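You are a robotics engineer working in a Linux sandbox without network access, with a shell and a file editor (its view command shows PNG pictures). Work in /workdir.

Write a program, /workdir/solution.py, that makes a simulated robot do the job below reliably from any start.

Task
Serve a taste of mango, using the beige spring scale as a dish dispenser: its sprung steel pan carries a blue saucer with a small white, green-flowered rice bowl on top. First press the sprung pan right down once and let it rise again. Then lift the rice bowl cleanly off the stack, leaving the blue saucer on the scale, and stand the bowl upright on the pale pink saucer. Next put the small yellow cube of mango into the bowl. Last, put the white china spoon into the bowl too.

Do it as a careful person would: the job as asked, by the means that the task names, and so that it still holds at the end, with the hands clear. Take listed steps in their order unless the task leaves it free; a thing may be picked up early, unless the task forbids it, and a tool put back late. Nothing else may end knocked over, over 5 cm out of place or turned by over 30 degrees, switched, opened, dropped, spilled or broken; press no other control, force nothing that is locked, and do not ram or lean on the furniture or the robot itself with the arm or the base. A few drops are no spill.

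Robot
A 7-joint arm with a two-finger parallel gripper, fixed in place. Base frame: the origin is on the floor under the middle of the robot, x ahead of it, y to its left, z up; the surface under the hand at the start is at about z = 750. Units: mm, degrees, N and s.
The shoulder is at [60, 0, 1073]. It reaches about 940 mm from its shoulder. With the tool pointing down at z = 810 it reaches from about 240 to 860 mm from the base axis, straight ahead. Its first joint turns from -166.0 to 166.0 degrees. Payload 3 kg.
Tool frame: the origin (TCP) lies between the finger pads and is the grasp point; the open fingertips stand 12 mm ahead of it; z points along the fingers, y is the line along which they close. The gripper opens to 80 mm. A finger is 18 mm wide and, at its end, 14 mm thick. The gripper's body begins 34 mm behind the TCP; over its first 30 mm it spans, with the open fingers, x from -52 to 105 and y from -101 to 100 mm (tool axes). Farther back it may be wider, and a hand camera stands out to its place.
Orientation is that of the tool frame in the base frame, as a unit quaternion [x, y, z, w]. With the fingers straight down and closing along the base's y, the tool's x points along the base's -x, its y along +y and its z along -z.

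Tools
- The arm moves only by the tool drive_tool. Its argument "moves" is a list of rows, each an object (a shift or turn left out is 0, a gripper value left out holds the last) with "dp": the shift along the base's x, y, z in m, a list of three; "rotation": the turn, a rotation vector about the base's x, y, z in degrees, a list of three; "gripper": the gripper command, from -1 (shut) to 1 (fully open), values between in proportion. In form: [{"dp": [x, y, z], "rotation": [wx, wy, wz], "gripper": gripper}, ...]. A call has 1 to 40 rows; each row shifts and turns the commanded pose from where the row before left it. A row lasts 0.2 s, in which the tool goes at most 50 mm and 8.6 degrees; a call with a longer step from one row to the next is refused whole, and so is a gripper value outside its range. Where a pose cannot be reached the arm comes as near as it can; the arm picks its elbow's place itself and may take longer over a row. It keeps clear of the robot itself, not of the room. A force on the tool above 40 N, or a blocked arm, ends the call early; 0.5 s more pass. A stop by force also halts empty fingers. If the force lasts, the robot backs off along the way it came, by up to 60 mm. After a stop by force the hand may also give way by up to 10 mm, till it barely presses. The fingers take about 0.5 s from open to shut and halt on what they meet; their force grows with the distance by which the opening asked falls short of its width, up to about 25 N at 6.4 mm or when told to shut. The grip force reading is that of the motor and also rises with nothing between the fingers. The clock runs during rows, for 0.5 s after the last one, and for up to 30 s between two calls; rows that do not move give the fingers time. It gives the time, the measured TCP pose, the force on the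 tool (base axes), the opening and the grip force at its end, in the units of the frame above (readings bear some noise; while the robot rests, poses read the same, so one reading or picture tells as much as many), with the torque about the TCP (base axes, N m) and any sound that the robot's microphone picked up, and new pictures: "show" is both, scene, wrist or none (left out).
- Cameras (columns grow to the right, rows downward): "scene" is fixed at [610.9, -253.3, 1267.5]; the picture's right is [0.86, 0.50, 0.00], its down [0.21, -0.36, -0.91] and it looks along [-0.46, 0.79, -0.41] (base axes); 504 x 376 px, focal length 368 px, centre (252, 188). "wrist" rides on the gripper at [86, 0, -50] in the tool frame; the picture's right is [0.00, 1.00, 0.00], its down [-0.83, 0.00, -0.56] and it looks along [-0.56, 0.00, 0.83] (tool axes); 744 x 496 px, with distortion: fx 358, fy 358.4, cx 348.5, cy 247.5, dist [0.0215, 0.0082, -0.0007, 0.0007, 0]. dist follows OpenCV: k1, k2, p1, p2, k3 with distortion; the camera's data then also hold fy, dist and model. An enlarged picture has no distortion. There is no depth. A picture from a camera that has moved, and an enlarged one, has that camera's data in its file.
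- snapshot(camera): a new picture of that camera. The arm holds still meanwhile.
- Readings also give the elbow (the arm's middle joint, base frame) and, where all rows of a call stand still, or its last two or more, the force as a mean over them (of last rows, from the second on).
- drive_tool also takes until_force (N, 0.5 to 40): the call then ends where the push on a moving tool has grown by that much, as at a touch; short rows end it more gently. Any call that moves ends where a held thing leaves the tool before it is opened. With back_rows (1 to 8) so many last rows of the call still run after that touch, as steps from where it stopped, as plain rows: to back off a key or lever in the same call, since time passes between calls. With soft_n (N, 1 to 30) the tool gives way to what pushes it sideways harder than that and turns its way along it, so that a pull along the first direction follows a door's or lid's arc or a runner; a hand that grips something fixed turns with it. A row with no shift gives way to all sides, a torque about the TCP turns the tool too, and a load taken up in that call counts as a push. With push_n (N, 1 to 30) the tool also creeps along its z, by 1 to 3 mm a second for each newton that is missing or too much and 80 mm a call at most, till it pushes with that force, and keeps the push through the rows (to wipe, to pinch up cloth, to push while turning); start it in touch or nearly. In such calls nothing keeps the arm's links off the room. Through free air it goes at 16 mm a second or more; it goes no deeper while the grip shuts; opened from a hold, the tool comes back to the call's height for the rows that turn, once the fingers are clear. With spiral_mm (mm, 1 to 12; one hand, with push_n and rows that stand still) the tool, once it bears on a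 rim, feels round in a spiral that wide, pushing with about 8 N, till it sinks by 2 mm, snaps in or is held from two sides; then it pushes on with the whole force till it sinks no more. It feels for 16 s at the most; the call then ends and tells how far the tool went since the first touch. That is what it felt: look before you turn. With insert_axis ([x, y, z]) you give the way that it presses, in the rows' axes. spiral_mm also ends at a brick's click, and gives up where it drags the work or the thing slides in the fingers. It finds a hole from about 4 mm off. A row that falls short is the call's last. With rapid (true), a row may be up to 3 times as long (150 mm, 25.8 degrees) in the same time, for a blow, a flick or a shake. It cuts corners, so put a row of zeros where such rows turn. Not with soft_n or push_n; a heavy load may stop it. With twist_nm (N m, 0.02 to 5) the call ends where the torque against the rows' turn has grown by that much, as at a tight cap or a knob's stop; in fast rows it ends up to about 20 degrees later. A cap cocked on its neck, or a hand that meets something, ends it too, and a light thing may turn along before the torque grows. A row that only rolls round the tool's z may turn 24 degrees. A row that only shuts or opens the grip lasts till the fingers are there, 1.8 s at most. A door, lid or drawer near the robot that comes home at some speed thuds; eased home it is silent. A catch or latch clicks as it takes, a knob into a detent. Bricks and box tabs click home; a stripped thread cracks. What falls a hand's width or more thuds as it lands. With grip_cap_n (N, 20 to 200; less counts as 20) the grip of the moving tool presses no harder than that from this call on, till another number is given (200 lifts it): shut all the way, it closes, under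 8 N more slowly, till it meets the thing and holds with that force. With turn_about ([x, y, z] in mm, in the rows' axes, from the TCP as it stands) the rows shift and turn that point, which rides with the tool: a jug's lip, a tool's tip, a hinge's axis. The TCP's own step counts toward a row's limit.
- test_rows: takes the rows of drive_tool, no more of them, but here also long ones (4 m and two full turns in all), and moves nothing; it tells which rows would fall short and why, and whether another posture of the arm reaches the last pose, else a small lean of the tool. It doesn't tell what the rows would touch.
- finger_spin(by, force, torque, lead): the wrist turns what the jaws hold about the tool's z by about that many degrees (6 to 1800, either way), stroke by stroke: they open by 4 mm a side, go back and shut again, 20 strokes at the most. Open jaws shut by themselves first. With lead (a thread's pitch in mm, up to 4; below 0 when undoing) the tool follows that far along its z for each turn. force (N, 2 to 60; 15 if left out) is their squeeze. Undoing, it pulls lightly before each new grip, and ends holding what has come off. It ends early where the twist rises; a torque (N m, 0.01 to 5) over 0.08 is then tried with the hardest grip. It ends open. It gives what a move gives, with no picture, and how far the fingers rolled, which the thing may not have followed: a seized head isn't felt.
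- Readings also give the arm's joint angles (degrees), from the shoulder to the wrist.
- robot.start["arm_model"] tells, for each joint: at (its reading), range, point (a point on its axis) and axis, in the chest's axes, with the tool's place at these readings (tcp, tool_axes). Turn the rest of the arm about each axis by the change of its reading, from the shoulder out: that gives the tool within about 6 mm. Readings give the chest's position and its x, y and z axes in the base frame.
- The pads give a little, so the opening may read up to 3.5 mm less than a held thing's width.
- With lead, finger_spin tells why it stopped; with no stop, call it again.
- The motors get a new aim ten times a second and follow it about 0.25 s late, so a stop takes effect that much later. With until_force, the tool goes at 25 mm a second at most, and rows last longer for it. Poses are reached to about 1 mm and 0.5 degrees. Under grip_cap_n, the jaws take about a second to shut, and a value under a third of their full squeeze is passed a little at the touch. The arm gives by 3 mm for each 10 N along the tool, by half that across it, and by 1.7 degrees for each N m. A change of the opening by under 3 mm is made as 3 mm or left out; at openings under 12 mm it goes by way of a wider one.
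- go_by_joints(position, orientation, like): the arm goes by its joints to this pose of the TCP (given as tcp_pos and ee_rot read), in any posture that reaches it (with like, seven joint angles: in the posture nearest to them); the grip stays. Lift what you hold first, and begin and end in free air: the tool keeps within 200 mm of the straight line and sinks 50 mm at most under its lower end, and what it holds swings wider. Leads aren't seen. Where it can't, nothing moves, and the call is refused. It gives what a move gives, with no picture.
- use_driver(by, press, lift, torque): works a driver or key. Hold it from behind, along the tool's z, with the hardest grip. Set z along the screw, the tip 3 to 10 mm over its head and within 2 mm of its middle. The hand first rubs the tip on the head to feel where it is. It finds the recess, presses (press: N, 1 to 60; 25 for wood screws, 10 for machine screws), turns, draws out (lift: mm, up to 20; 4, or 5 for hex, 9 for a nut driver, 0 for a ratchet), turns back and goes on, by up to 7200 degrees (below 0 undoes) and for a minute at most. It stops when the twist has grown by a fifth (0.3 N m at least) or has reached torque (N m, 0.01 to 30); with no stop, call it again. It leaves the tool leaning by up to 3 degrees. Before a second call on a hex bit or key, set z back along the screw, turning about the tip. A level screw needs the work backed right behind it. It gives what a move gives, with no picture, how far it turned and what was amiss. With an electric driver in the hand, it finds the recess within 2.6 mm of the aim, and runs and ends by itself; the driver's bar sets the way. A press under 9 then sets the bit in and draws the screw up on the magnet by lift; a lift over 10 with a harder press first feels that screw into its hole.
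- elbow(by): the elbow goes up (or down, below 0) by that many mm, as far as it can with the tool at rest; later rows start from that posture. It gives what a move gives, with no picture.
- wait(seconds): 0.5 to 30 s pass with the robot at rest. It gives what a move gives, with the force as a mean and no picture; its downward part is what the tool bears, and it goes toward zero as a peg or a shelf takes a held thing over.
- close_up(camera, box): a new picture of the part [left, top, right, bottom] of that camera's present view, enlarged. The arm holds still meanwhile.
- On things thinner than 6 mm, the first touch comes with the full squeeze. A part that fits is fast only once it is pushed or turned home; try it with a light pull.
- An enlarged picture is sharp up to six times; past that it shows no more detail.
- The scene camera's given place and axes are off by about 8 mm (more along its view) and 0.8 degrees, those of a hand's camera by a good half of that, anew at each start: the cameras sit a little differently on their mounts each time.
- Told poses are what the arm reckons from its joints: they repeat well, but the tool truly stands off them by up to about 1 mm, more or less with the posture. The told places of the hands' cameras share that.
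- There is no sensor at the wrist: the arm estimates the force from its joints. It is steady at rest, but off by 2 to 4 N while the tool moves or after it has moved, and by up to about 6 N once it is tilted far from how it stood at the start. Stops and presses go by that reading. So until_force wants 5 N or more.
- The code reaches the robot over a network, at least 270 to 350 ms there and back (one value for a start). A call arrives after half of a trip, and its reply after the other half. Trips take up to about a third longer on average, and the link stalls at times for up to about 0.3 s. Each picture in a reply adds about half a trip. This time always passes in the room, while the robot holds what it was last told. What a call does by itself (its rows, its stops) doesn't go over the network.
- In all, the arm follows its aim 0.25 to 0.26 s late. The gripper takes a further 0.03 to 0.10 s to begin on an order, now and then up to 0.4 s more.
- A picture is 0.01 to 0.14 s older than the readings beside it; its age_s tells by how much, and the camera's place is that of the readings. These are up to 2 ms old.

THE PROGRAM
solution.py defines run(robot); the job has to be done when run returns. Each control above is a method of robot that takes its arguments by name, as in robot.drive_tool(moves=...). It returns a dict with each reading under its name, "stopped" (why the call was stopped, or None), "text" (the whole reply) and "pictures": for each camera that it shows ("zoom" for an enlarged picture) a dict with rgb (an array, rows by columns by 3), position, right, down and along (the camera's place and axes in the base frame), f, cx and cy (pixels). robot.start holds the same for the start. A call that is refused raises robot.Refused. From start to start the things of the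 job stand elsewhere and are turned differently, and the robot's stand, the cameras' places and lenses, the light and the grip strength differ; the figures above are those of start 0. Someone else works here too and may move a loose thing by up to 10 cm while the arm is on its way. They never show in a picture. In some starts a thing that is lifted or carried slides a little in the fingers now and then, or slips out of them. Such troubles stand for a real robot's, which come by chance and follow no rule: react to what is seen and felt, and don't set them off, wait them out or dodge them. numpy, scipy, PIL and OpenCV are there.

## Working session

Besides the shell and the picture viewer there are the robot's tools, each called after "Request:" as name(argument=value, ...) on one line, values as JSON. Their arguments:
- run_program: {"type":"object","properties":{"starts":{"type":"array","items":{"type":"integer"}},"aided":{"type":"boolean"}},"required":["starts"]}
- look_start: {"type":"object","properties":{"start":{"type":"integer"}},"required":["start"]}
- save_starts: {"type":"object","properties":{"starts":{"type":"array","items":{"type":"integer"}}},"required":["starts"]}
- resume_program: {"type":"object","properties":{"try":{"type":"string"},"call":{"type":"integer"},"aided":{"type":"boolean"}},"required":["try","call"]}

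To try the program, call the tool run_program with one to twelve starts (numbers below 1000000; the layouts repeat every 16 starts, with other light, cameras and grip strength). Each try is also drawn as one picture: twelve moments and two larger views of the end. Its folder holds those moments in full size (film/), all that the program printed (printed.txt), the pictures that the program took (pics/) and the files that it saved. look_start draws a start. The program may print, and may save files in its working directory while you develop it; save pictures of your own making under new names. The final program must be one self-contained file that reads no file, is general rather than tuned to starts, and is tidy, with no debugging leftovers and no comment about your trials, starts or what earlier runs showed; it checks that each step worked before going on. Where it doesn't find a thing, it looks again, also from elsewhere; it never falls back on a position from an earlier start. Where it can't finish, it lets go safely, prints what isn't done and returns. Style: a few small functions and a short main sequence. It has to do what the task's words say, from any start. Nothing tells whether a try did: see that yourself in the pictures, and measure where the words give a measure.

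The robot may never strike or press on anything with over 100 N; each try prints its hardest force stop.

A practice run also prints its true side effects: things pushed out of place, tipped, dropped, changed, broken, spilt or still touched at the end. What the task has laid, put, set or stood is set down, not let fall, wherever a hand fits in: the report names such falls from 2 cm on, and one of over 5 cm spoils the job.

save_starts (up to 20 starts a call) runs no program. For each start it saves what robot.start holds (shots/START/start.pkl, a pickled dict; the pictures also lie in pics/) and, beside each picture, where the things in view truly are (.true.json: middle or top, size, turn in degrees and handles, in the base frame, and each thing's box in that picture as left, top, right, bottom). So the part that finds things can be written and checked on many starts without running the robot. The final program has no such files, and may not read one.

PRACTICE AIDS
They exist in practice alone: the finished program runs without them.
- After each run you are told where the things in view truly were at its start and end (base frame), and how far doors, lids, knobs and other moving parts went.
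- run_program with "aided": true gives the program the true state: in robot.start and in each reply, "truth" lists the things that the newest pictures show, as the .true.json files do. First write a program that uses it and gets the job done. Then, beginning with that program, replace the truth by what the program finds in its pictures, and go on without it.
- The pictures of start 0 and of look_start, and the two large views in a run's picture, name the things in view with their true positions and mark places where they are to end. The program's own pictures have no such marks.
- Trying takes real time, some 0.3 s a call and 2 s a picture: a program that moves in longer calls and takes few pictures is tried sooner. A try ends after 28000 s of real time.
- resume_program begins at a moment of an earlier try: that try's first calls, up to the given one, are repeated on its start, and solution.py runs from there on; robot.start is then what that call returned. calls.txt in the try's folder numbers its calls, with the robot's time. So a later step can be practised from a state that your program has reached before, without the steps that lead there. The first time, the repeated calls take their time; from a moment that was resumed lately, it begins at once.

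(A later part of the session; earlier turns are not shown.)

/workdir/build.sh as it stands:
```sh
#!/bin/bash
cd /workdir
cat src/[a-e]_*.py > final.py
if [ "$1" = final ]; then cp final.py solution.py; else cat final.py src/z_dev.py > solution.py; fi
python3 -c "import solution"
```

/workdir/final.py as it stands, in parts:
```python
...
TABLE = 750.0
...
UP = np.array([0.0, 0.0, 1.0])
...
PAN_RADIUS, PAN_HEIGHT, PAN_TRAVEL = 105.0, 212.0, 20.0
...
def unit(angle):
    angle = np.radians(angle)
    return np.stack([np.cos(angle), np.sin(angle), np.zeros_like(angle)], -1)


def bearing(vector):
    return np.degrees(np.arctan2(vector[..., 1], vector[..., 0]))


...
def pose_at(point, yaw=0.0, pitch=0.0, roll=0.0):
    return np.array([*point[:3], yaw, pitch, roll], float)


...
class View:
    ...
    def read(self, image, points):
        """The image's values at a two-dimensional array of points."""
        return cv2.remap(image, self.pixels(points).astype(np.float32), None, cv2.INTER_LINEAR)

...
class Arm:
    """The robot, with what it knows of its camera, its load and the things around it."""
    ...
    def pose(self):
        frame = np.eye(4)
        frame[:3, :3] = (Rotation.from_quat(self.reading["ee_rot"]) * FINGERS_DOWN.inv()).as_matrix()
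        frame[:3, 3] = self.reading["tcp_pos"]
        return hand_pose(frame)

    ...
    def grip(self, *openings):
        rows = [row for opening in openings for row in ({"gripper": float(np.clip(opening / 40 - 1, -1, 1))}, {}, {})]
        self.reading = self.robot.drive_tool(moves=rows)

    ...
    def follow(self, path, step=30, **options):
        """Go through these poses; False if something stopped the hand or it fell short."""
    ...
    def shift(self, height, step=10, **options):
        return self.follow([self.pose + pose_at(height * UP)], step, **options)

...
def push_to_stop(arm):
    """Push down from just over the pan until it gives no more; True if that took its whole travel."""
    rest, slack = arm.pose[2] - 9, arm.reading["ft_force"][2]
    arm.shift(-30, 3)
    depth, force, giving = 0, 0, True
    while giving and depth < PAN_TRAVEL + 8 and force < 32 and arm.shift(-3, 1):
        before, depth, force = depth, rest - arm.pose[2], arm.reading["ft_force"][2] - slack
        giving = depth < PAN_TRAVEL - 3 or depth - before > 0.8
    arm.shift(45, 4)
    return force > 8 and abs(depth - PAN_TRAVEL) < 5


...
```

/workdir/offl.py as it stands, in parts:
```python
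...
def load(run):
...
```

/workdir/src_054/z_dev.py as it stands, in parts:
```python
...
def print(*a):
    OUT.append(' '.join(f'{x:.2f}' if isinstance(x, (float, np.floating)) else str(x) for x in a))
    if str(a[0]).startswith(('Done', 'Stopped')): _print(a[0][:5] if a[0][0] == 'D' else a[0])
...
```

Request:
resume_program(try="063_start460011", call=19, aided=true)

```text
start 460011: the program ran to its end; ended at 73 s after 6 calls; force stops 0; side effects: none; picture: runs/065_start460011/film.png
truly, at the start (base frame, mm): spring scale pan middle [424.0, 566.0, 951.0], slid to 2.2 (shut 0.0, open 22.0); green-flowered rice bowl middle [424.0, 566.0, 979.0], turned -135.0 degrees; melamine saucer middle [554.0, 238.0, 761.0], turned -44.0 degrees; mango piece middle [121.0, 554.0, 762.0], turned 13.0 degrees; china spoon middle [215.0, 461.0, 757.0], turned 161.0 degrees; melamine saucer middle [424.0, 566.0, 958.0], turned -135.0 degrees
truly, at the end (base frame, mm): spring scale pan middle [424.0, 566.0, 951.0], slid to 2.2 (shut 0.0, open 22.0); green-flowered rice bowl middle [424.0, 566.0, 979.0], turned -135.0 degrees; melamine saucer middle [554.0, 238.0, 761.0], turned -44.0 degrees; mango piece middle [121.0, 554.0, 762.0], turned 13.0 degrees; china spoon middle [215.0, 461.0, 757.0], turned 161.0 degrees; melamine saucer middle [424.0, 566.0, 958.0], turned -135.0 degrees; spring scale middle [424.0, 566.0, 833.0], turned -135.0 degrees; stone mortar middle [636.0, 453.0, 798.0], turned -135.0 degrees; orange half middle [288.0, 829.0, 771.0], turned -135.0 degrees; stone pestle middle [705.0, 363.0, 770.0], turned -31.0 degrees
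truly, parts that move: spring scale pan slides from 0 (shut) to 22 (open) mm: 2.2 at the start, 2.2 to 21.8 on the way, 2.2 at the end; salad spinner crank turns from 0 (shut) to 360 (open) degrees: 0 at the start, 0 to 0 on the way, 0 at the end
start [ 3.615e+02  4.848e+02  9.639e+02  5.320e+01 -2.030e+01  4.000e-01] [-2.1, -4.2, 12.5] [0.08, -0.07, 0.09] None None
clock: 64.6
tcp_pos: [361.5, 484.8, 963.9]
ee_rot: [-0.441, 0.88, 0.082, 0.156]
ft_force: [-2.1, -4.2, 12.5]
ft_torque: [0.08, -0.07, 0.09]
finger_gap: 0.0
gripper_force: 16.8
joint angles: [69.6, 6.1, -11.3, 135.8, -0.8, 18.0, 6.0]
elbow: [114.9, 100.9, 1378.8]
joints allow a turn about the tool's z of: [150.0, -220.0]
chest position: [0.0, -0.3, 1073.1]
chest axes: [[1.0, 0.0, 0.0002], [0.0, 1.0, 0.0003], [-0.0002, -0.0003, 1.0]]
step [ 3.616e+02  4.850e+02  9.624e+02  5.320e+01 -2.030e+01  4.000e-01] [-3.0, -5.2, 14.1] [0.15, -0.12, 0.15] None None
step [ 3.617e+02  4.850e+02  9.602e+02  5.320e+01 -2.030e+01  4.000e-01] [-2.4, -5.6, 16.0] [0.14, -0.09, 0.21] None None
step [ 3.616e+02  4.849e+02  9.582e+02  5.320e+01 -2.040e+01  4.000e-01] [-1.8, -5.0, 18.3] [0.09, -0.06, 0.25] None None
clock: 68.7
tcp_pos: [361.6, 484.9, 958.2]
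ee_rot: [-0.441, 0.88, 0.082, 0.157]
ft_force: [-1.8, -5.0, 18.3]
ft_torque: [0.09, -0.06, 0.25]
finger_gap: 0.0
gripper_force: 17.2
joint angles: [69.4, 6.9, -11.1, 136.0, -0.4, 16.9, 5.7]
elbow: [117.0, 105.1, 1377.0]
joints allow a turn about the tool's z of: [150.0, -260.0]
chest position: [-0.1, -0.5, 1073.1]
chest axes: [[1.0, 0.0, 0.0003], [0.0, 1.0, 0.0004], [-0.0003, -0.0004, 1.0]]
up [ 3.614e+02  4.844e+02  9.942e+02  5.310e+01 -1.990e+01  2.000e-01] [0.4, -1.6, -0.7] [0.18, -0.13, 0.04] None None
```

```bash
cd /workdir && cat > exp_press.py <<'EOF'


def run(robot):
    print(robot.start["text"][:1200])
    robot.snapshot(camera="wrist"); robot.snapshot(camera="scene")
EOF
cat final.py exp_press.py > solution.py
```

```text
(no output)
```

Request:
resume_program(try="063_start460011", call=22, aided=true)

```text
start 460011: the program ran to its end; ended at 70 s after 2 calls; force stops 1, the hardest at 40 N; side effects: scale pan is still touched; picture: runs/066_start460011/film.png
truly, at the start (base frame, mm): spring scale pan middle [424.0, 566.0, 951.0], slid to 2.2 (shut 0.0, open 22.0); green-flowered rice bowl middle [424.0, 566.0, 979.0], turned -135.0 degrees; melamine saucer middle [554.0, 238.0, 761.0], turned -44.0 degrees; mango piece middle [121.0, 554.0, 762.0], turned 13.0 degrees; china spoon middle [215.0, 461.0, 757.0], turned 161.0 degrees; melamine saucer middle [424.0, 566.0, 958.0], turned -135.0 degrees
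truly, at the end (base frame, mm): spring scale pan middle [423.0, 566.0, 937.0], slid to 15.5 (shut 0.0, open 22.0); green-flowered rice bowl middle [423.0, 566.0, 965.0], turned -136.0 degrees; melamine saucer middle [554.0, 238.0, 761.0], turned -44.0 degrees; mango piece middle [121.0, 554.0, 762.0], turned 13.0 degrees; china spoon middle [215.0, 461.0, 757.0], turned 161.0 degrees; melamine saucer middle [423.0, 566.0, 945.0], turned -136.0 degrees; spring scale middle [423.0, 566.0, 832.0], turned -136.0 degrees; stone mortar middle [636.0, 453.0, 798.0], turned -135.0 degrees; orange half middle [288.0, 829.0, 771.0], turned -135.0 degrees; stone pestle middle [705.0, 363.0, 770.0], turned -31.0 degrees; small steel tray middle [261.0, 856.0, 757.0], turned -135.0 degrees; salad spinner crank middle [753.0, 598.0, 789.0], turned to 0.0 degrees (shut 0.0, open 360.0); garlic clove middle [760.0, 527.0, 760.0], turned -135.0 degrees
truly, parts that move: spring scale pan slides from 0 (shut) to 22 (open) mm: 2.2 at the start, 2.2 to 19.5 on the way, 15.5 at the end; salad spinner crank turns from 0 (shut) to 360 (open) degrees: 0 at the start, 0 to 0 on the way, 0 at the end
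clock: 69.0
tcp_pos: [361.0, 484.9, 963.8]
ee_rot: [-0.441, 0.879, 0.086, 0.159]
ft_force: [-3.4, -1.9, 12.9]
ft_torque: [0.28, -0.08, 0.26]
finger_gap: 0.6
gripper_force: 1.2
joint angles: [69.2, 6.1, -10.9, 136.3, -0.3, 17.0, 5.5]
elbow: [114.9, 100.9, 1378.8]
joints allow a turn about the tool's z of: [150.0, -220.0]
chest position: [0.2, -0.4, 1073.1]
chest axes: [[1.0, 0.0, 0.0], [0.0, 1.0, 0.0004], [0.0, -0.0004, 1.0]]
stops so far: 1, the hardest at 40 N
stopped in row 3: the force on the tool passed its limit at 40 N (the readings are from after the stop); the commanded pose is now the measured one
```

Request:
resume_program(try="063_start460011", call=21, aided=true)

```text
start 460011: the program ran to its end; ended at 68 s after 2 calls; force stops 0; side effects: scale pan is still touched; picture: runs/067_start460011/film.png
truly, at the start (base frame, mm): spring scale pan middle [424.0, 566.0, 951.0], slid to 2.2 (shut 0.0, open 22.0); green-flowered rice bowl middle [424.0, 566.0, 979.0], turned -135.0 degrees; melamine saucer middle [554.0, 238.0, 761.0], turned -44.0 degrees; mango piece middle [121.0, 554.0, 762.0], turned 13.0 degrees; china spoon middle [215.0, 461.0, 757.0], turned 161.0 degrees; melamine saucer middle [424.0, 566.0, 958.0], turned -135.0 degrees
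truly, at the end (base frame, mm): spring scale pan middle [424.0, 566.0, 933.0], slid to 19.5 (shut 0.0, open 22.0); green-flowered rice bowl middle [424.0, 566.0, 961.0], turned -135.0 degrees; melamine saucer middle [554.0, 238.0, 761.0], turned -44.0 degrees; mango piece middle [121.0, 554.0, 762.0], turned 13.0 degrees; china spoon middle [215.0, 461.0, 757.0], turned 161.0 degrees; melamine saucer middle [424.0, 566.0, 941.0], turned -135.0 degrees; spring scale middle [424.0, 566.0, 832.0], turned -135.0 degrees; stone mortar middle [636.0, 453.0, 798.0], turned -135.0 degrees; orange half middle [288.0, 829.0, 771.0], turned -135.0 degrees; stone pestle middle [705.0, 363.0, 770.0], turned -31.0 degrees; small steel tray middle [261.0, 856.0, 757.0], turned -135.0 degrees; salad spinner crank middle [753.0, 598.0, 789.0], turned to 0.0 degrees (shut 0.0, open 360.0); garlic clove middle [760.0, 527.0, 760.0], turned -135.0 degrees
truly, parts that move: spring scale pan slides from 0 (shut) to 22 (open) mm: 2.2 at the start, 2.2 to 19.5 on the way, 19.5 at the end; salad spinner crank turns from 0 (shut) to 360 (open) degrees: 0 at the start, 0 to 0 on the way, 0 at the end
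clock: 67.3
tcp_pos: [361.5, 484.8, 960.2]
ee_rot: [-0.441, 0.88, 0.082, 0.156]
ft_force: [-2.1, -5.5, 16.1]
ft_torque: [0.13, -0.07, 0.18]
finger_gap: 0.0
gripper_force: 16.8
joint angles: [69.4, 6.6, -11.2, 135.9, -0.6, 17.3, 5.8]
elbow: [115.9, 103.9, 1377.8]
joints allow a turn about the tool's z of: [150.0, -220.0]
chest position: [-0.1, -0.5, 1073.1]
chest axes: [[1.0, 0.0, 0.0003], [0.0, 1.0, 0.0004], [-0.0003, -0.0004, 1.0]]
```

```bash
cd /workdir && cat > exp_press.py <<'EOF'


def run(robot):
    arm = Arm(robot)
    def show(tag):
        r = arm.reading
        print(tag, r["tcp_pos"], r["ft_force"], r["ft_torque"], r["finger_gap"], r["stopped"])
    p = arm.pose
    arm.follow([p - pose_at(6 * UP), p + pose_at(12 * UP)], 1); show("down and up")
EOF
cat final.py exp_press.py > solution.py; diff <(sed -n '/^def push_to_stop/,/^def press_pan/p' src_054/e_job.py) <(sed -n '/^def push_to_stop/,/^def press_pan/p' src/e_job.py); grep -l "passed its limit" runs/*/out.txt
```

```text
runs/014_start38/out.txt
runs/015_start43/out.txt
```

Request:
resume_program(try="063_start460011", call=21, aided=true)

```text
start 460011: the program ran to its end; ended at 69 s after 1 calls; force stops 1, the hardest at 40 N; side effects: scale pan is still touched; picture: runs/068_start460011/film.png
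truly, at the start (base frame, mm): spring scale pan middle [424.0, 566.0, 951.0], slid to 2.2 (shut 0.0, open 22.0); green-flowered rice bowl middle [424.0, 566.0, 979.0], turned -135.0 degrees; melamine saucer middle [554.0, 238.0, 761.0], turned -44.0 degrees; mango piece middle [121.0, 554.0, 762.0], turned 13.0 degrees; china spoon middle [215.0, 461.0, 757.0], turned 161.0 degrees; melamine saucer middle [424.0, 566.0, 958.0], turned -135.0 degrees
truly, at the end (base frame, mm): spring scale pan middle [423.0, 566.0, 937.0], slid to 15.5 (shut 0.0, open 22.0); green-flowered rice bowl middle [423.0, 566.0, 965.0], turned -136.0 degrees; melamine saucer middle [554.0, 238.0, 761.0], turned -44.0 degrees; mango piece middle [121.0, 554.0, 762.0], turned 13.0 degrees; china spoon middle [215.0, 461.0, 757.0], turned 161.0 degrees; melamine saucer middle [423.0, 566.0, 945.0], turned -136.0 degrees; spring scale middle [423.0, 566.0, 832.0], turned -136.0 degrees; stone mortar middle [636.0, 453.0, 798.0], turned -135.0 degrees; orange half middle [288.0, 829.0, 771.0], turned -135.0 degrees; stone pestle middle [705.0, 363.0, 770.0], turned -31.0 degrees; small steel tray middle [261.0, 856.0, 757.0], turned -135.0 degrees; salad spinner crank middle [753.0, 598.0, 789.0], turned to 0.0 degrees (shut 0.0, open 360.0); garlic clove middle [760.0, 527.0, 760.0], turned -135.0 degrees
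truly, parts that move: spring scale pan slides from 0 (shut) to 22 (open) mm: 2.2 at the start, 2.2 to 19.5 on the way, 15.5 at the end; salad spinner crank turns from 0 (shut) to 360 (open) degrees: 0 at the start, 0 to 0 on the way, 0 at the end
down and up [361.1, 485.1, 963.9] [-3.4, -1.9, 12.9] [0.28, -0.08, 0.26] 0.6 stopped in row 5: the force on the tool passed its limit at 40 N (the readings are from after the stop); the commanded pose is now the measured one
```

```bash
cd /workdir && cat > exp_press.py <<'EOF'


def run(robot):
    arm = Arm(robot)
    def show(tag):
        r = arm.reading
        print(tag, r["tcp_pos"], r["ft_force"], r["ft_torque"], r["finger_gap"], r["stopped"])
    robot.snapshot(camera="wrist")
    robot.close_up(camera="scene", box=[280, 110, 400, 200])
    for i in range(8):
        arm.reading = robot.drive_tool(moves=[{"dp": [0, 0, -0.0004]}]); show(i)
        if arm.reading["stopped"]:
            break
    robot.snapshot(camera="wrist")
    robot.close_up(camera="scene", box=[280, 110, 400, 200])
    for i in range(6):
        arm.shift(-3, 1); show(i)
    arm.shift(45, 4)
EOF
cat final.py exp_press.py > solution.py; grep -B3 "passed its limit" runs/014_start38/out.txt runs/015_start43/out.txt | cut -c1-220
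```

```text
runs/014_start38/out.txt-press 19.00 16.00
runs/014_start38/out.txt-t69.3 go(1) [359.5 482.5 956.   53.5 -20.6  -0.1] err [ 0.  -0.3  0.9] F [-3.3, -5.7, 17.1] gap 0.0 21.5 q [ 45   7  12 137  -9  16  12] el [ 130   95 1378]  
runs/014_start38/out.txt-press 21.10 19.00
runs/014_start38/out.txt:t70.5 go(1) [359.5 482.2 953.9  53.5 -20.6   0.1] err [-0.6  0.8  8.4] F [-3.5, -1.8, 11.7] gap 0.3 1.1 q [ 45   6  13 137  -9  16  12] el [ 127   92 1379]  stopped in row 2: the force on the too
--
runs/015_start43/out.txt-  search bowl 130: [549.9 243.3 750.    0. ] 0.37; [582.  226.1 750.    0. ] 0.15
runs/015_start43/out.txt-Stopped, as the hand could not be lined up with the bowl. Not done: put the spoon into the bowl.
runs/015_start43/out.txt-t241.3 go(8) [233.6 453.7 838.  160.8 -10.    0. ] err [-0.8  0.3 -0.7] F [0.1, -0.3, 1.2] gap 7.0 43.3 q [  9  27  54 139 -25  29 -78] el [ 235   95 1332]  
runs/015_start43/out.txt:t246.2 go(1) [221.3 457.9 764.1 160.8 -10.    0. ] err [ 0.4 -1.4  0.9] F [0.0, -2.4, 3.9] gap 7.0 43.4 q [ 22  36  39 136 -36  21 -71] el [ 261  138 1290]  stopped in row 19: the force on the to
```

Request:
resume_program(try="063_start460011", call=21, aided=true)

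```text
start 460011: the program ran to its end; ended at 89 s after 19 calls; force stops 1, the hardest at 42 N; side effects: none; picture: runs/069_start460011/film.png
truly, at the start (base frame, mm): spring scale pan middle [424.0, 566.0, 951.0], slid to 2.2 (shut 0.0, open 22.0); green-flowered rice bowl middle [424.0, 566.0, 979.0], turned -135.0 degrees; melamine saucer middle [554.0, 238.0, 761.0], turned -44.0 degrees; mango piece middle [121.0, 554.0, 762.0], turned 13.0 degrees; china spoon middle [215.0, 461.0, 757.0], turned 161.0 degrees; melamine saucer middle [424.0, 566.0, 958.0], turned -135.0 degrees
truly, at the end (base frame, mm): spring scale pan middle [424.0, 566.0, 951.0], slid to 2.2 (shut 0.0, open 22.0); green-flowered rice bowl middle [424.0, 566.0, 979.0], turned -136.0 degrees; melamine saucer middle [554.0, 238.0, 761.0], turned -44.0 degrees; mango piece middle [121.0, 554.0, 762.0], turned 13.0 degrees; china spoon middle [215.0, 461.0, 757.0], turned 161.0 degrees; melamine saucer middle [424.0, 566.0, 958.0], turned -136.0 degrees; spring scale middle [424.0, 566.0, 833.0], turned -136.0 degrees; stone mortar middle [636.0, 453.0, 798.0], turned -135.0 degrees; orange half middle [288.0, 829.0, 771.0], turned -135.0 degrees; stone pestle middle [705.0, 363.0, 770.0], turned -31.0 degrees
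truly, parts that move: spring scale pan slides from 0 (shut) to 22 (open) mm: 2.2 at the start, 2.2 to 22 on the way, 2.2 at the end; salad spinner crank turns from 0 (shut) to 360 (open) degrees: 0 at the start, 0 to 0 on the way, 0 at the end
0 [361.5, 485.1, 959.5] [-2.7, -5.6, 17.3] [0.14, -0.12, 0.14] 0.0 None
1 [361.5, 485.1, 959.5] [-2.7, -5.6, 17.2] [0.13, -0.12, 0.14] 0.0 None
2 [361.5, 485.1, 959.5] [-2.8, -5.5, 17.3] [0.13, -0.12, 0.14] 0.0 None
3 [361.6, 485.1, 958.9] [-2.5, -5.9, 17.9] [0.21, -0.09, 0.13] 0.0 None
4 [361.6, 485.2, 958.9] [-2.4, -5.9, 17.9] [0.2, -0.08, 0.13] 0.0 None
5 [361.6, 485.2, 958.5] [-2.4, -6.1, 18.2] [0.21, -0.09, 0.16] 0.0 None
6 [361.5, 484.9, 958.4] [-2.9, -3.9, 18.3] [0.24, -0.07, 0.15] 0.0 None
7 [361.5, 484.9, 958.4] [-2.9, -3.9, 18.4] [0.23, -0.07, 0.15] 0.0 None
0 [361.7, 485.2, 957.8] [-3.4, -5.5, 24.2] [0.19, 0.0, 0.12] 0.0 None
1 [361.7, 485.2, 957.8] [-4.3, -7.1, 29.7] [0.18, 0.02, 0.13] 0.0 None
2 [361.7, 485.2, 957.7] [-5.1, -8.6, 35.1] [0.17, 0.02, 0.15] 0.0 None
3 [361.5, 485.4, 963.5] [-3.7, -3.4, 13.4] [0.11, -0.1, 0.05] 0.8 stopped in row 3: the force on the tool passed its limit at 42 N (the readings are from after the stop); the commanded pose is now the measured one
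4 [361.4, 485.4, 962.1] [-4.1, -5.3, 14.3] [0.08, -0.05, -0.02] 0.6 None
5 [361.4, 485.5, 959.9] [-4.0, -5.9, 16.6] [0.13, -0.01, 0.04] 0.6 None
```

```bash
cd /workdir && cat > exp_press.py <<'EOF'


def run(robot):
    arm = Arm(robot)
    rnd = np.random.default_rng(1)
    stack = pose_at([424.3, 566.3, TABLE])
    stats = {}
    for n in range(120):
        opening = (0, 14)[n % 2]
        if n % 2 == 0:
            heading = bearing(stack) + rnd.uniform(-8, 8)
            off = rnd.uniform(-2.5, 2.5, 2)
        goal = pose_at(stack[:3] + [*off, 0] - PAN_RADIUS * unit(heading) + (PAN_HEIGHT + 25) * UP, heading, -20)
        arm.grip(opening)
        arm.follow([goal], 10)
        arm.shift(-30, 3)
        log = [(arm.pose[2], arm.reading["ft_force"][2], arm.reading["stopped"])]
        for k in range(4):
            if arm.reading["stopped"] or arm.reading["ft_force"][2] > 21: break
            arm.shift(-3, 1)
            log.append((arm.pose[2], arm.reading["ft_force"][2], arm.reading["stopped"]))
        bad = any(s for _, _, s in log)
        stats.setdefault(opening, []).append(bad)
        if bad or n < 4: print(n, opening, round(float(heading), 1), off.round(1), [(round(float(z), 1), f, bool(s)) for z, f, s in log])
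        arm.follow([goal], 8)
    print({k: (sum(v), len(v)) for k, v in stats.items()})
EOF
cat final.py exp_press.py > solution.py
```

```text
(no output)
```

Request:
resume_program(try="063_start460011", call=17, aided=true)

```text
start 460011: the program ran to its end; ended at 1596 s after 959 calls; force stops 3, the hardest at 40 N; side effects: none; picture: runs/070_start460011/film.png
truly, at the start (base frame, mm): spring scale pan middle [424.0, 566.0, 951.0], slid to 2.2 (shut 0.0, open 22.0); green-flowered rice bowl middle [424.0, 566.0, 979.0], turned -135.0 degrees; melamine saucer middle [554.0, 238.0, 761.0], turned -44.0 degrees; mango piece middle [121.0, 554.0, 762.0], turned 13.0 degrees; china spoon middle [215.0, 461.0, 757.0], turned 161.0 degrees; melamine saucer middle [424.0, 566.0, 958.0], turned -135.0 degrees
truly, at the end (base frame, mm): spring scale pan middle [423.0, 583.0, 951.0], slid to 2.2 (shut 0.0, open 22.0); green-flowered rice bowl middle [421.0, 582.0, 979.0], turned -142.0 degrees; melamine saucer middle [554.0, 238.0, 761.0], turned -44.0 degrees; mango piece middle [121.0, 554.0, 762.0], turned 13.0 degrees; china spoon middle [215.0, 461.0, 757.0], turned 161.0 degrees; melamine saucer middle [421.0, 582.0, 958.0], turned -143.0 degrees; spring scale middle [423.0, 583.0, 833.0], turned -143.0 degrees; stone mortar middle [636.0, 453.0, 798.0], turned -135.0 degrees; orange half middle [288.0, 829.0, 771.0], turned -135.0 degrees; stone pestle middle [705.0, 363.0, 770.0], turned -31.0 degrees
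truly, parts that move: spring scale pan slides from 0 (shut) to 22 (open) mm: 2.2 at the start, 2.1 to 22 on the way, 2.2 at the end; salad spinner crank turns from 0 (shut) to 360 (open) degrees: 0 at the start, 0 to 0 on the way, 0 at the end
0 0 53.3 [ 2.3 -1.8] [(963.9, 11.1, False), (962.1, 12.6, False), (960.3, 14.3, False), (958.0, 16.1, False), (956.4, 19.3, False)]
1 14 53.3 [ 2.3 -1.8] [(963.4, 12.9, False), (961.8, 13.6, False), (959.7, 15.3, False), (957.5, 17.7, False), (957.1, 21.3, False)]
2 0 60.3 [-0.9 -0.4] [(963.2, 11.8, False), (961.4, 13.5, False), (959.5, 15.5, False), (957.0, 18.3, False), (955.9, 21.7, False)]
3 14 60.3 [-0.9 -0.4] [(963.5, 10.6, False), (961.6, 12.5, False), (959.7, 14.9, False), (957.6, 17.4, False), (955.7, 20.4, False)]
16 0 60.5 [1.1 0.2] [(962.8, 12.6, False), (960.6, 15.2, False), (958.9, 17.2, False), (956.7, 18.6, False), (963.1, 13.3, True)]
31 14 53.3 [0.1 1.3] [(963.5, 13.1, False), (961.4, 14.0, False), (959.3, 17.0, False), (957.0, 19.1, False), (963.7, 13.2, True)]
32 0 47.5 [1.6 0.9] [(963.7, 12.1, False), (961.8, 14.5, False), (960.1, 16.3, False), (957.8, 18.9, False), (962.9, 11.5, True)]
{0: (2, 60), 14: (1, 60)}
```

```bash
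cd /workdir && python3 - <<'EOF'
s = open('src/e_job.py').read()
old = s[s.index('    depth, force, giving = 0, 0, True'):s.index('    arm.shift(45, 4)')]
new = '''    depth = 0
    for _ in range(20):
        smooth = arm.shift(-3, 0.5)  # a jolt makes the arm back off a little, and the push goes on from there
        before, depth, force = depth, rest - arm.pose[2], arm.reading["ft_force"][2] - slack
        bottomed = smooth and depth > PAN_TRAVEL - 3 and depth - before < 0.8
        if bottomed or depth > PAN_TRAVEL + 8 or force > 32:
            break
'''
open('src/e_job.py', 'w').write(s.replace(old, new))
EOF
./build.sh final && sed -n '/^def push_to_stop/,/^def press_pan/p' solution.py
cat > exp_press.py <<'EOF'


def run(robot):
    arm = Arm(robot)
    rnd = np.random.default_rng(2)
    log = []
    shift = Arm.shift
    def spy(self, height, step=10, **k):
        if height == -3: step = STEP
        if height == 45:
            t = robot.snapshot(camera="scene").get("truth") if any(s for _, _, s in log) else None
            if t: print("   pan:", [x for x in t if "pan" in str(x.get("name"))])
        r = shift(self, height, step, **k)
        if height < 0: log.append((round(float(self.pose[2]), 1), self.reading["ft_force"][2], bool(self.reading["stopped"])))
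        return r
    Arm.shift = spy
    stats = {}
    for n in range(200):
        STEP = (1, 0.5)[n % 2]
        if n % 20 == 0:
            arm.follow([pose_at([362, 484, 1062], 53, -20)], 20)
            t = robot.snapshot(camera="scene")["truth"]
            stack = pose_at([*[x for x in t if "pan" in str(x.get("name"))][0]["middle"][:2], TABLE])
        if n % 2 == 0:
            heading = bearing(stack) + rnd.uniform(-8, 8)
            off = rnd.uniform(-2.5, 2.5, 2)
        goal = pose_at(stack[:3] + [*off, 0] - PAN_RADIUS * unit(heading) + (PAN_HEIGHT + 25) * UP, heading, -20)
        arm.follow([goal], 10)
        log.clear()
        ok = push_to_stop(arm)
        bad = any(s for _, _, s in log)
        stats.setdefault(STEP, []).append(bad)
        if bad or not ok or n < 2: print(n, STEP, ok, log)
    print({k: (sum(v), len(v)) for k, v in stats.items()})
EOF
cat final.py exp_press.py > solution.py; ls shots | head -3; python3 -c "
import json,glob
f=glob.glob('shots/*/pics/*scene*.true.json')+glob.glob('shots/*/*scene*.true.json'); d=json.load(open(f[0])); print(type(d), str(d)[:700])"
```

```text
def push_to_stop(arm):
    """Push down from just over the pan until it gives no more; True if that took its whole travel."""
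    rest, slack = arm.pose[2] - 9, arm.reading["ft_force"][2]
    arm.shift(-30, 3)
    depth = 0
    for _ in range(20):
        smooth = arm.shift(-3, 0.5)  # a jolt makes the arm back off a little, and the push goes on from there
        before, depth, force = depth, rest - arm.pose[2], arm.reading["ft_force"][2] - slack
        bottomed = smooth and depth > PAN_TRAVEL - 3 and depth - before < 0.8
        if bottomed or depth > PAN_TRAVEL + 8 or force > 32:
            break
    arm.shift(45, 4)
    return force > 8 and abs(depth - PAN_TRAVEL) < 5


def press_pan(arm):
0
1
10
<class 'dict'> {'time_s': 0.0, 'things': [{'name': 'spring scale pan', 'centre': [318.0, 601.0, 951.0], 'moves': 'slides', 'axis': [0.0, 0.0, -1.0], 'now': 2.2, 'shut_open': [0.0, 22.0], 'box': [75, 174, 191, 212]}, {'name': 'green-flowered rice bowl', 'centre': [318.0, 601.0, 979.0], 'size': [108.0, 103.0, 56.0], 'yaw': -135.0, 'tilt': 0, 'foot_top_z': [951.0, 1007.0], 'box': [103, 158, 163, 196]}, {'name': 'melamine saucer', 'centre': [252.0, 309.0, 761.0], 'size': [140.0, 133.0, 22.0], 'yaw': 69.0, 'tilt': 0, 'foot_top_z': [750.0, 772.0], 'box': [228, 231, 285, 257]}, {'name': 'mango piece', 'centre': [172.0, 651.0, 762.0], 'size': [32.0, 28.0, 24.0], 'yaw': 54.0, 'tilt': 0, 'foot_top_z': [750.0, 774.0]
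```

```bash
cd /workdir && sed -i 's/\["middle"\]/["centre"]/; s/\[x for x in t if "pan" in str(x.get("name"))\])$/[x["now"] for x in t if "pan" in str(x.get("name"))])/' exp_press.py && sed -i 's/t = robot.snapshot(camera="scene")\["truth"\]/t = things(robot)/; s/t = robot.snapshot(camera="scene").get("truth") if/t = things(robot) if/' exp_press.py && cat >> exp_press.py <<'EOF'


def things(robot):
    t = robot.snapshot(camera="scene")["truth"]
    if isinstance(t, dict):
        t = t.get("things") or next(iter(t.values()))
        if isinstance(t, dict): t = t["things"]
    return t
EOF
cat final.py exp_press.py > solution.py; python3 -c "import solution"; grep -n "truth" -r --include=*.py . | grep -v "^./runs" | head -5
```

```text
./tb2.py:4:    v=load(d,[9])[0]; T=truth(int(d.split('start')[1]))
./solution.py:972:    t = robot.snapshot(camera="scene")["truth"]
./explib.py:27:        s.log.append((tag, s.pos, s.rot.as_quat(), r['pictures'][cam], r.get('truth')))
./explib.py:35:        s.log.append((tag, s.pos, s.rot.as_quat(), r['pictures']['zoom'], r.get('truth')))
./tv2.py:4:    st,L=pickle.load(open(f'data/survey_{s}.pkl','rb')); T=truth(s)
```

Request:
resume_program(try="063_start460011", call=17, aided=true)

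```text
start 460011: the program ran to its end; ended at 3209 s after 1639 calls; force stops 7, the hardest at 40 N; side effects: none; picture: runs/071_start460011/film.png
truly, at the start (base frame, mm): spring scale pan middle [424.0, 566.0, 951.0], slid to 2.2 (shut 0.0, open 22.0); green-flowered rice bowl middle [424.0, 566.0, 979.0], turned -135.0 degrees; melamine saucer middle [554.0, 238.0, 761.0], turned -44.0 degrees; mango piece middle [121.0, 554.0, 762.0], turned 13.0 degrees; china spoon middle [215.0, 461.0, 757.0], turned 161.0 degrees; melamine saucer middle [424.0, 566.0, 958.0], turned -135.0 degrees
truly, at the end (base frame, mm): spring scale pan middle [435.0, 588.0, 951.0], slid to 2.2 (shut 0.0, open 22.0); green-flowered rice bowl middle [435.0, 588.0, 979.0], turned -138.0 degrees; melamine saucer middle [554.0, 238.0, 761.0], turned -44.0 degrees; mango piece middle [121.0, 554.0, 762.0], turned 13.0 degrees; china spoon middle [215.0, 461.0, 757.0], turned 161.0 degrees; melamine saucer middle [435.0, 588.0, 958.0], turned -138.0 degrees; spring scale middle [435.0, 588.0, 833.0], turned -138.0 degrees; stone mortar middle [636.0, 453.0, 798.0], turned -135.0 degrees; orange half middle [288.0, 829.0, 771.0], turned -135.0 degrees; stone pestle middle [705.0, 363.0, 770.0], turned -31.0 degrees; small steel tray middle [261.0, 856.0, 757.0], turned -135.0 degrees; salad spinner crank middle [753.0, 598.0, 789.0], turned to 0.0 degrees (shut 0.0, open 360.0)
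truly, parts that move: spring scale pan slides from 0 (shut) to 22 (open) mm: 2.2 at the start, 2.2 to 22 on the way, 2.2 at the end; salad spinner crank turns from 0 (shut) to 360 (open) degrees: 0 at the start, 0 to 0 on the way, 0 at the end
0 1 True [(964.1, 13.0, False), (961.9, 14.4, False), (959.6, 17.6, False), (958.1, 18.8, False), (957.6, 24.6, False)]
1 0.5 True [(963.9, 13.5, False), (961.7, 15.2, False), (960.1, 15.9, False), (957.7, 18.9, False), (957.6, 23.8, False)]
   pan: [22.0]
4 1 True [(963.5, 12.4, False), (961.6, 14.1, False), (960.0, 16.2, False), (957.6, 18.5, False), (962.4, 11.9, True), (960.8, 13.9, False), (959.1, 15.2, False), (957.5, 17.8, False), (956.5, 21.3, False), (956.5, 27.0, False)]
   pan: [22.0]
31 0.5 True [(963.6, 11.9, False), (961.4, 13.7, False), (959.5, 15.9, False), (957.6, 17.3, False), (962.1, 12.8, True), (960.4, 14.5, False), (958.3, 16.4, False), (956.2, 18.2, False), (955.9, 21.8, False)]
   pan: [22.0]
51 0.5 True [(964.0, 11.1, False), (962.1, 13.1, False), (959.7, 14.8, False), (958.1, 16.1, False), (961.6, 11.5, True), (959.9, 14.1, False), (958.9, 16.0, False), (956.4, 18.6, False), (955.7, 22.6, False)]
   pan: [22.0]
68 1 True [(963.3, 11.4, False), (961.5, 13.6, False), (959.9, 15.8, False), (957.8, 17.6, False), (962.4, 11.9, True), (961.3, 15.0, False), (959.2, 16.5, False), (957.5, 17.5, False), (956.4, 20.0, False), (956.4, 25.7, False)]
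   pan: [22.0]
113 0.5 True [(962.7, 12.1, False), (961.0, 13.7, False), (959.2, 15.9, False), (956.8, 18.2, False), (955.6, 18.8, False), (960.3, 11.4, True), (959.1, 14.5, False), (957.6, 16.9, False), (955.6, 17.8, False), (954.6, 21.6, False), (954.5, 27.2, False)]
   pan: [22.0]
132 1 True [(963.6, 13.0, False), (961.7, 14.6, False), (959.5, 17.0, False), (957.7, 18.5, False), (963.2, 12.5, True), (962.1, 14.6, False), (959.9, 15.2, False), (958.0, 18.0, False), (956.9, 21.6, False), (956.8, 27.1, False)]
   pan: [22.0]
190 1 True [(964.0, 11.3, False), (961.9, 13.3, False), (959.9, 14.7, False), (958.0, 16.7, False), (962.1, 11.4, True), (960.9, 13.9, False), (958.8, 16.5, False), (957.3, 17.7, False), (956.2, 21.6, False), (956.1, 26.9, False)]
{1: (4, 100), 0.5: (3, 100)}
```

```bash
cd /workdir && sed -i 's/smooth = arm.shift(-3, 0.5)/smooth = arm.shift(-3, 1)/' src/e_job.py && ./build.sh final && diff final_063.py solution.py; awk 'length>125' solution.py; python3 -m pyflakes solution.py 2>/dev/null; grep -nE "truth|pickle|open\(" solution.py
```

```text
684,685c684,686
<     depth, force, giving = 0, 0, True
<     while giving and depth < PAN_TRAVEL + 8 and force < 32 and arm.shift(-3, 1):
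---
>     depth = 0
>     for _ in range(20):
>         smooth = arm.shift(-3, 1)  # a jolt makes the arm back off a little, and the push goes on from there
687c688,690
<         giving = depth < PAN_TRAVEL - 3 or depth - before > 0.8
---
>         bottomed = smooth and depth > PAN_TRAVEL - 3 and depth - before < 0.8
>         if bottomed or depth > PAN_TRAVEL + 8 or force > 32:
>             break
```

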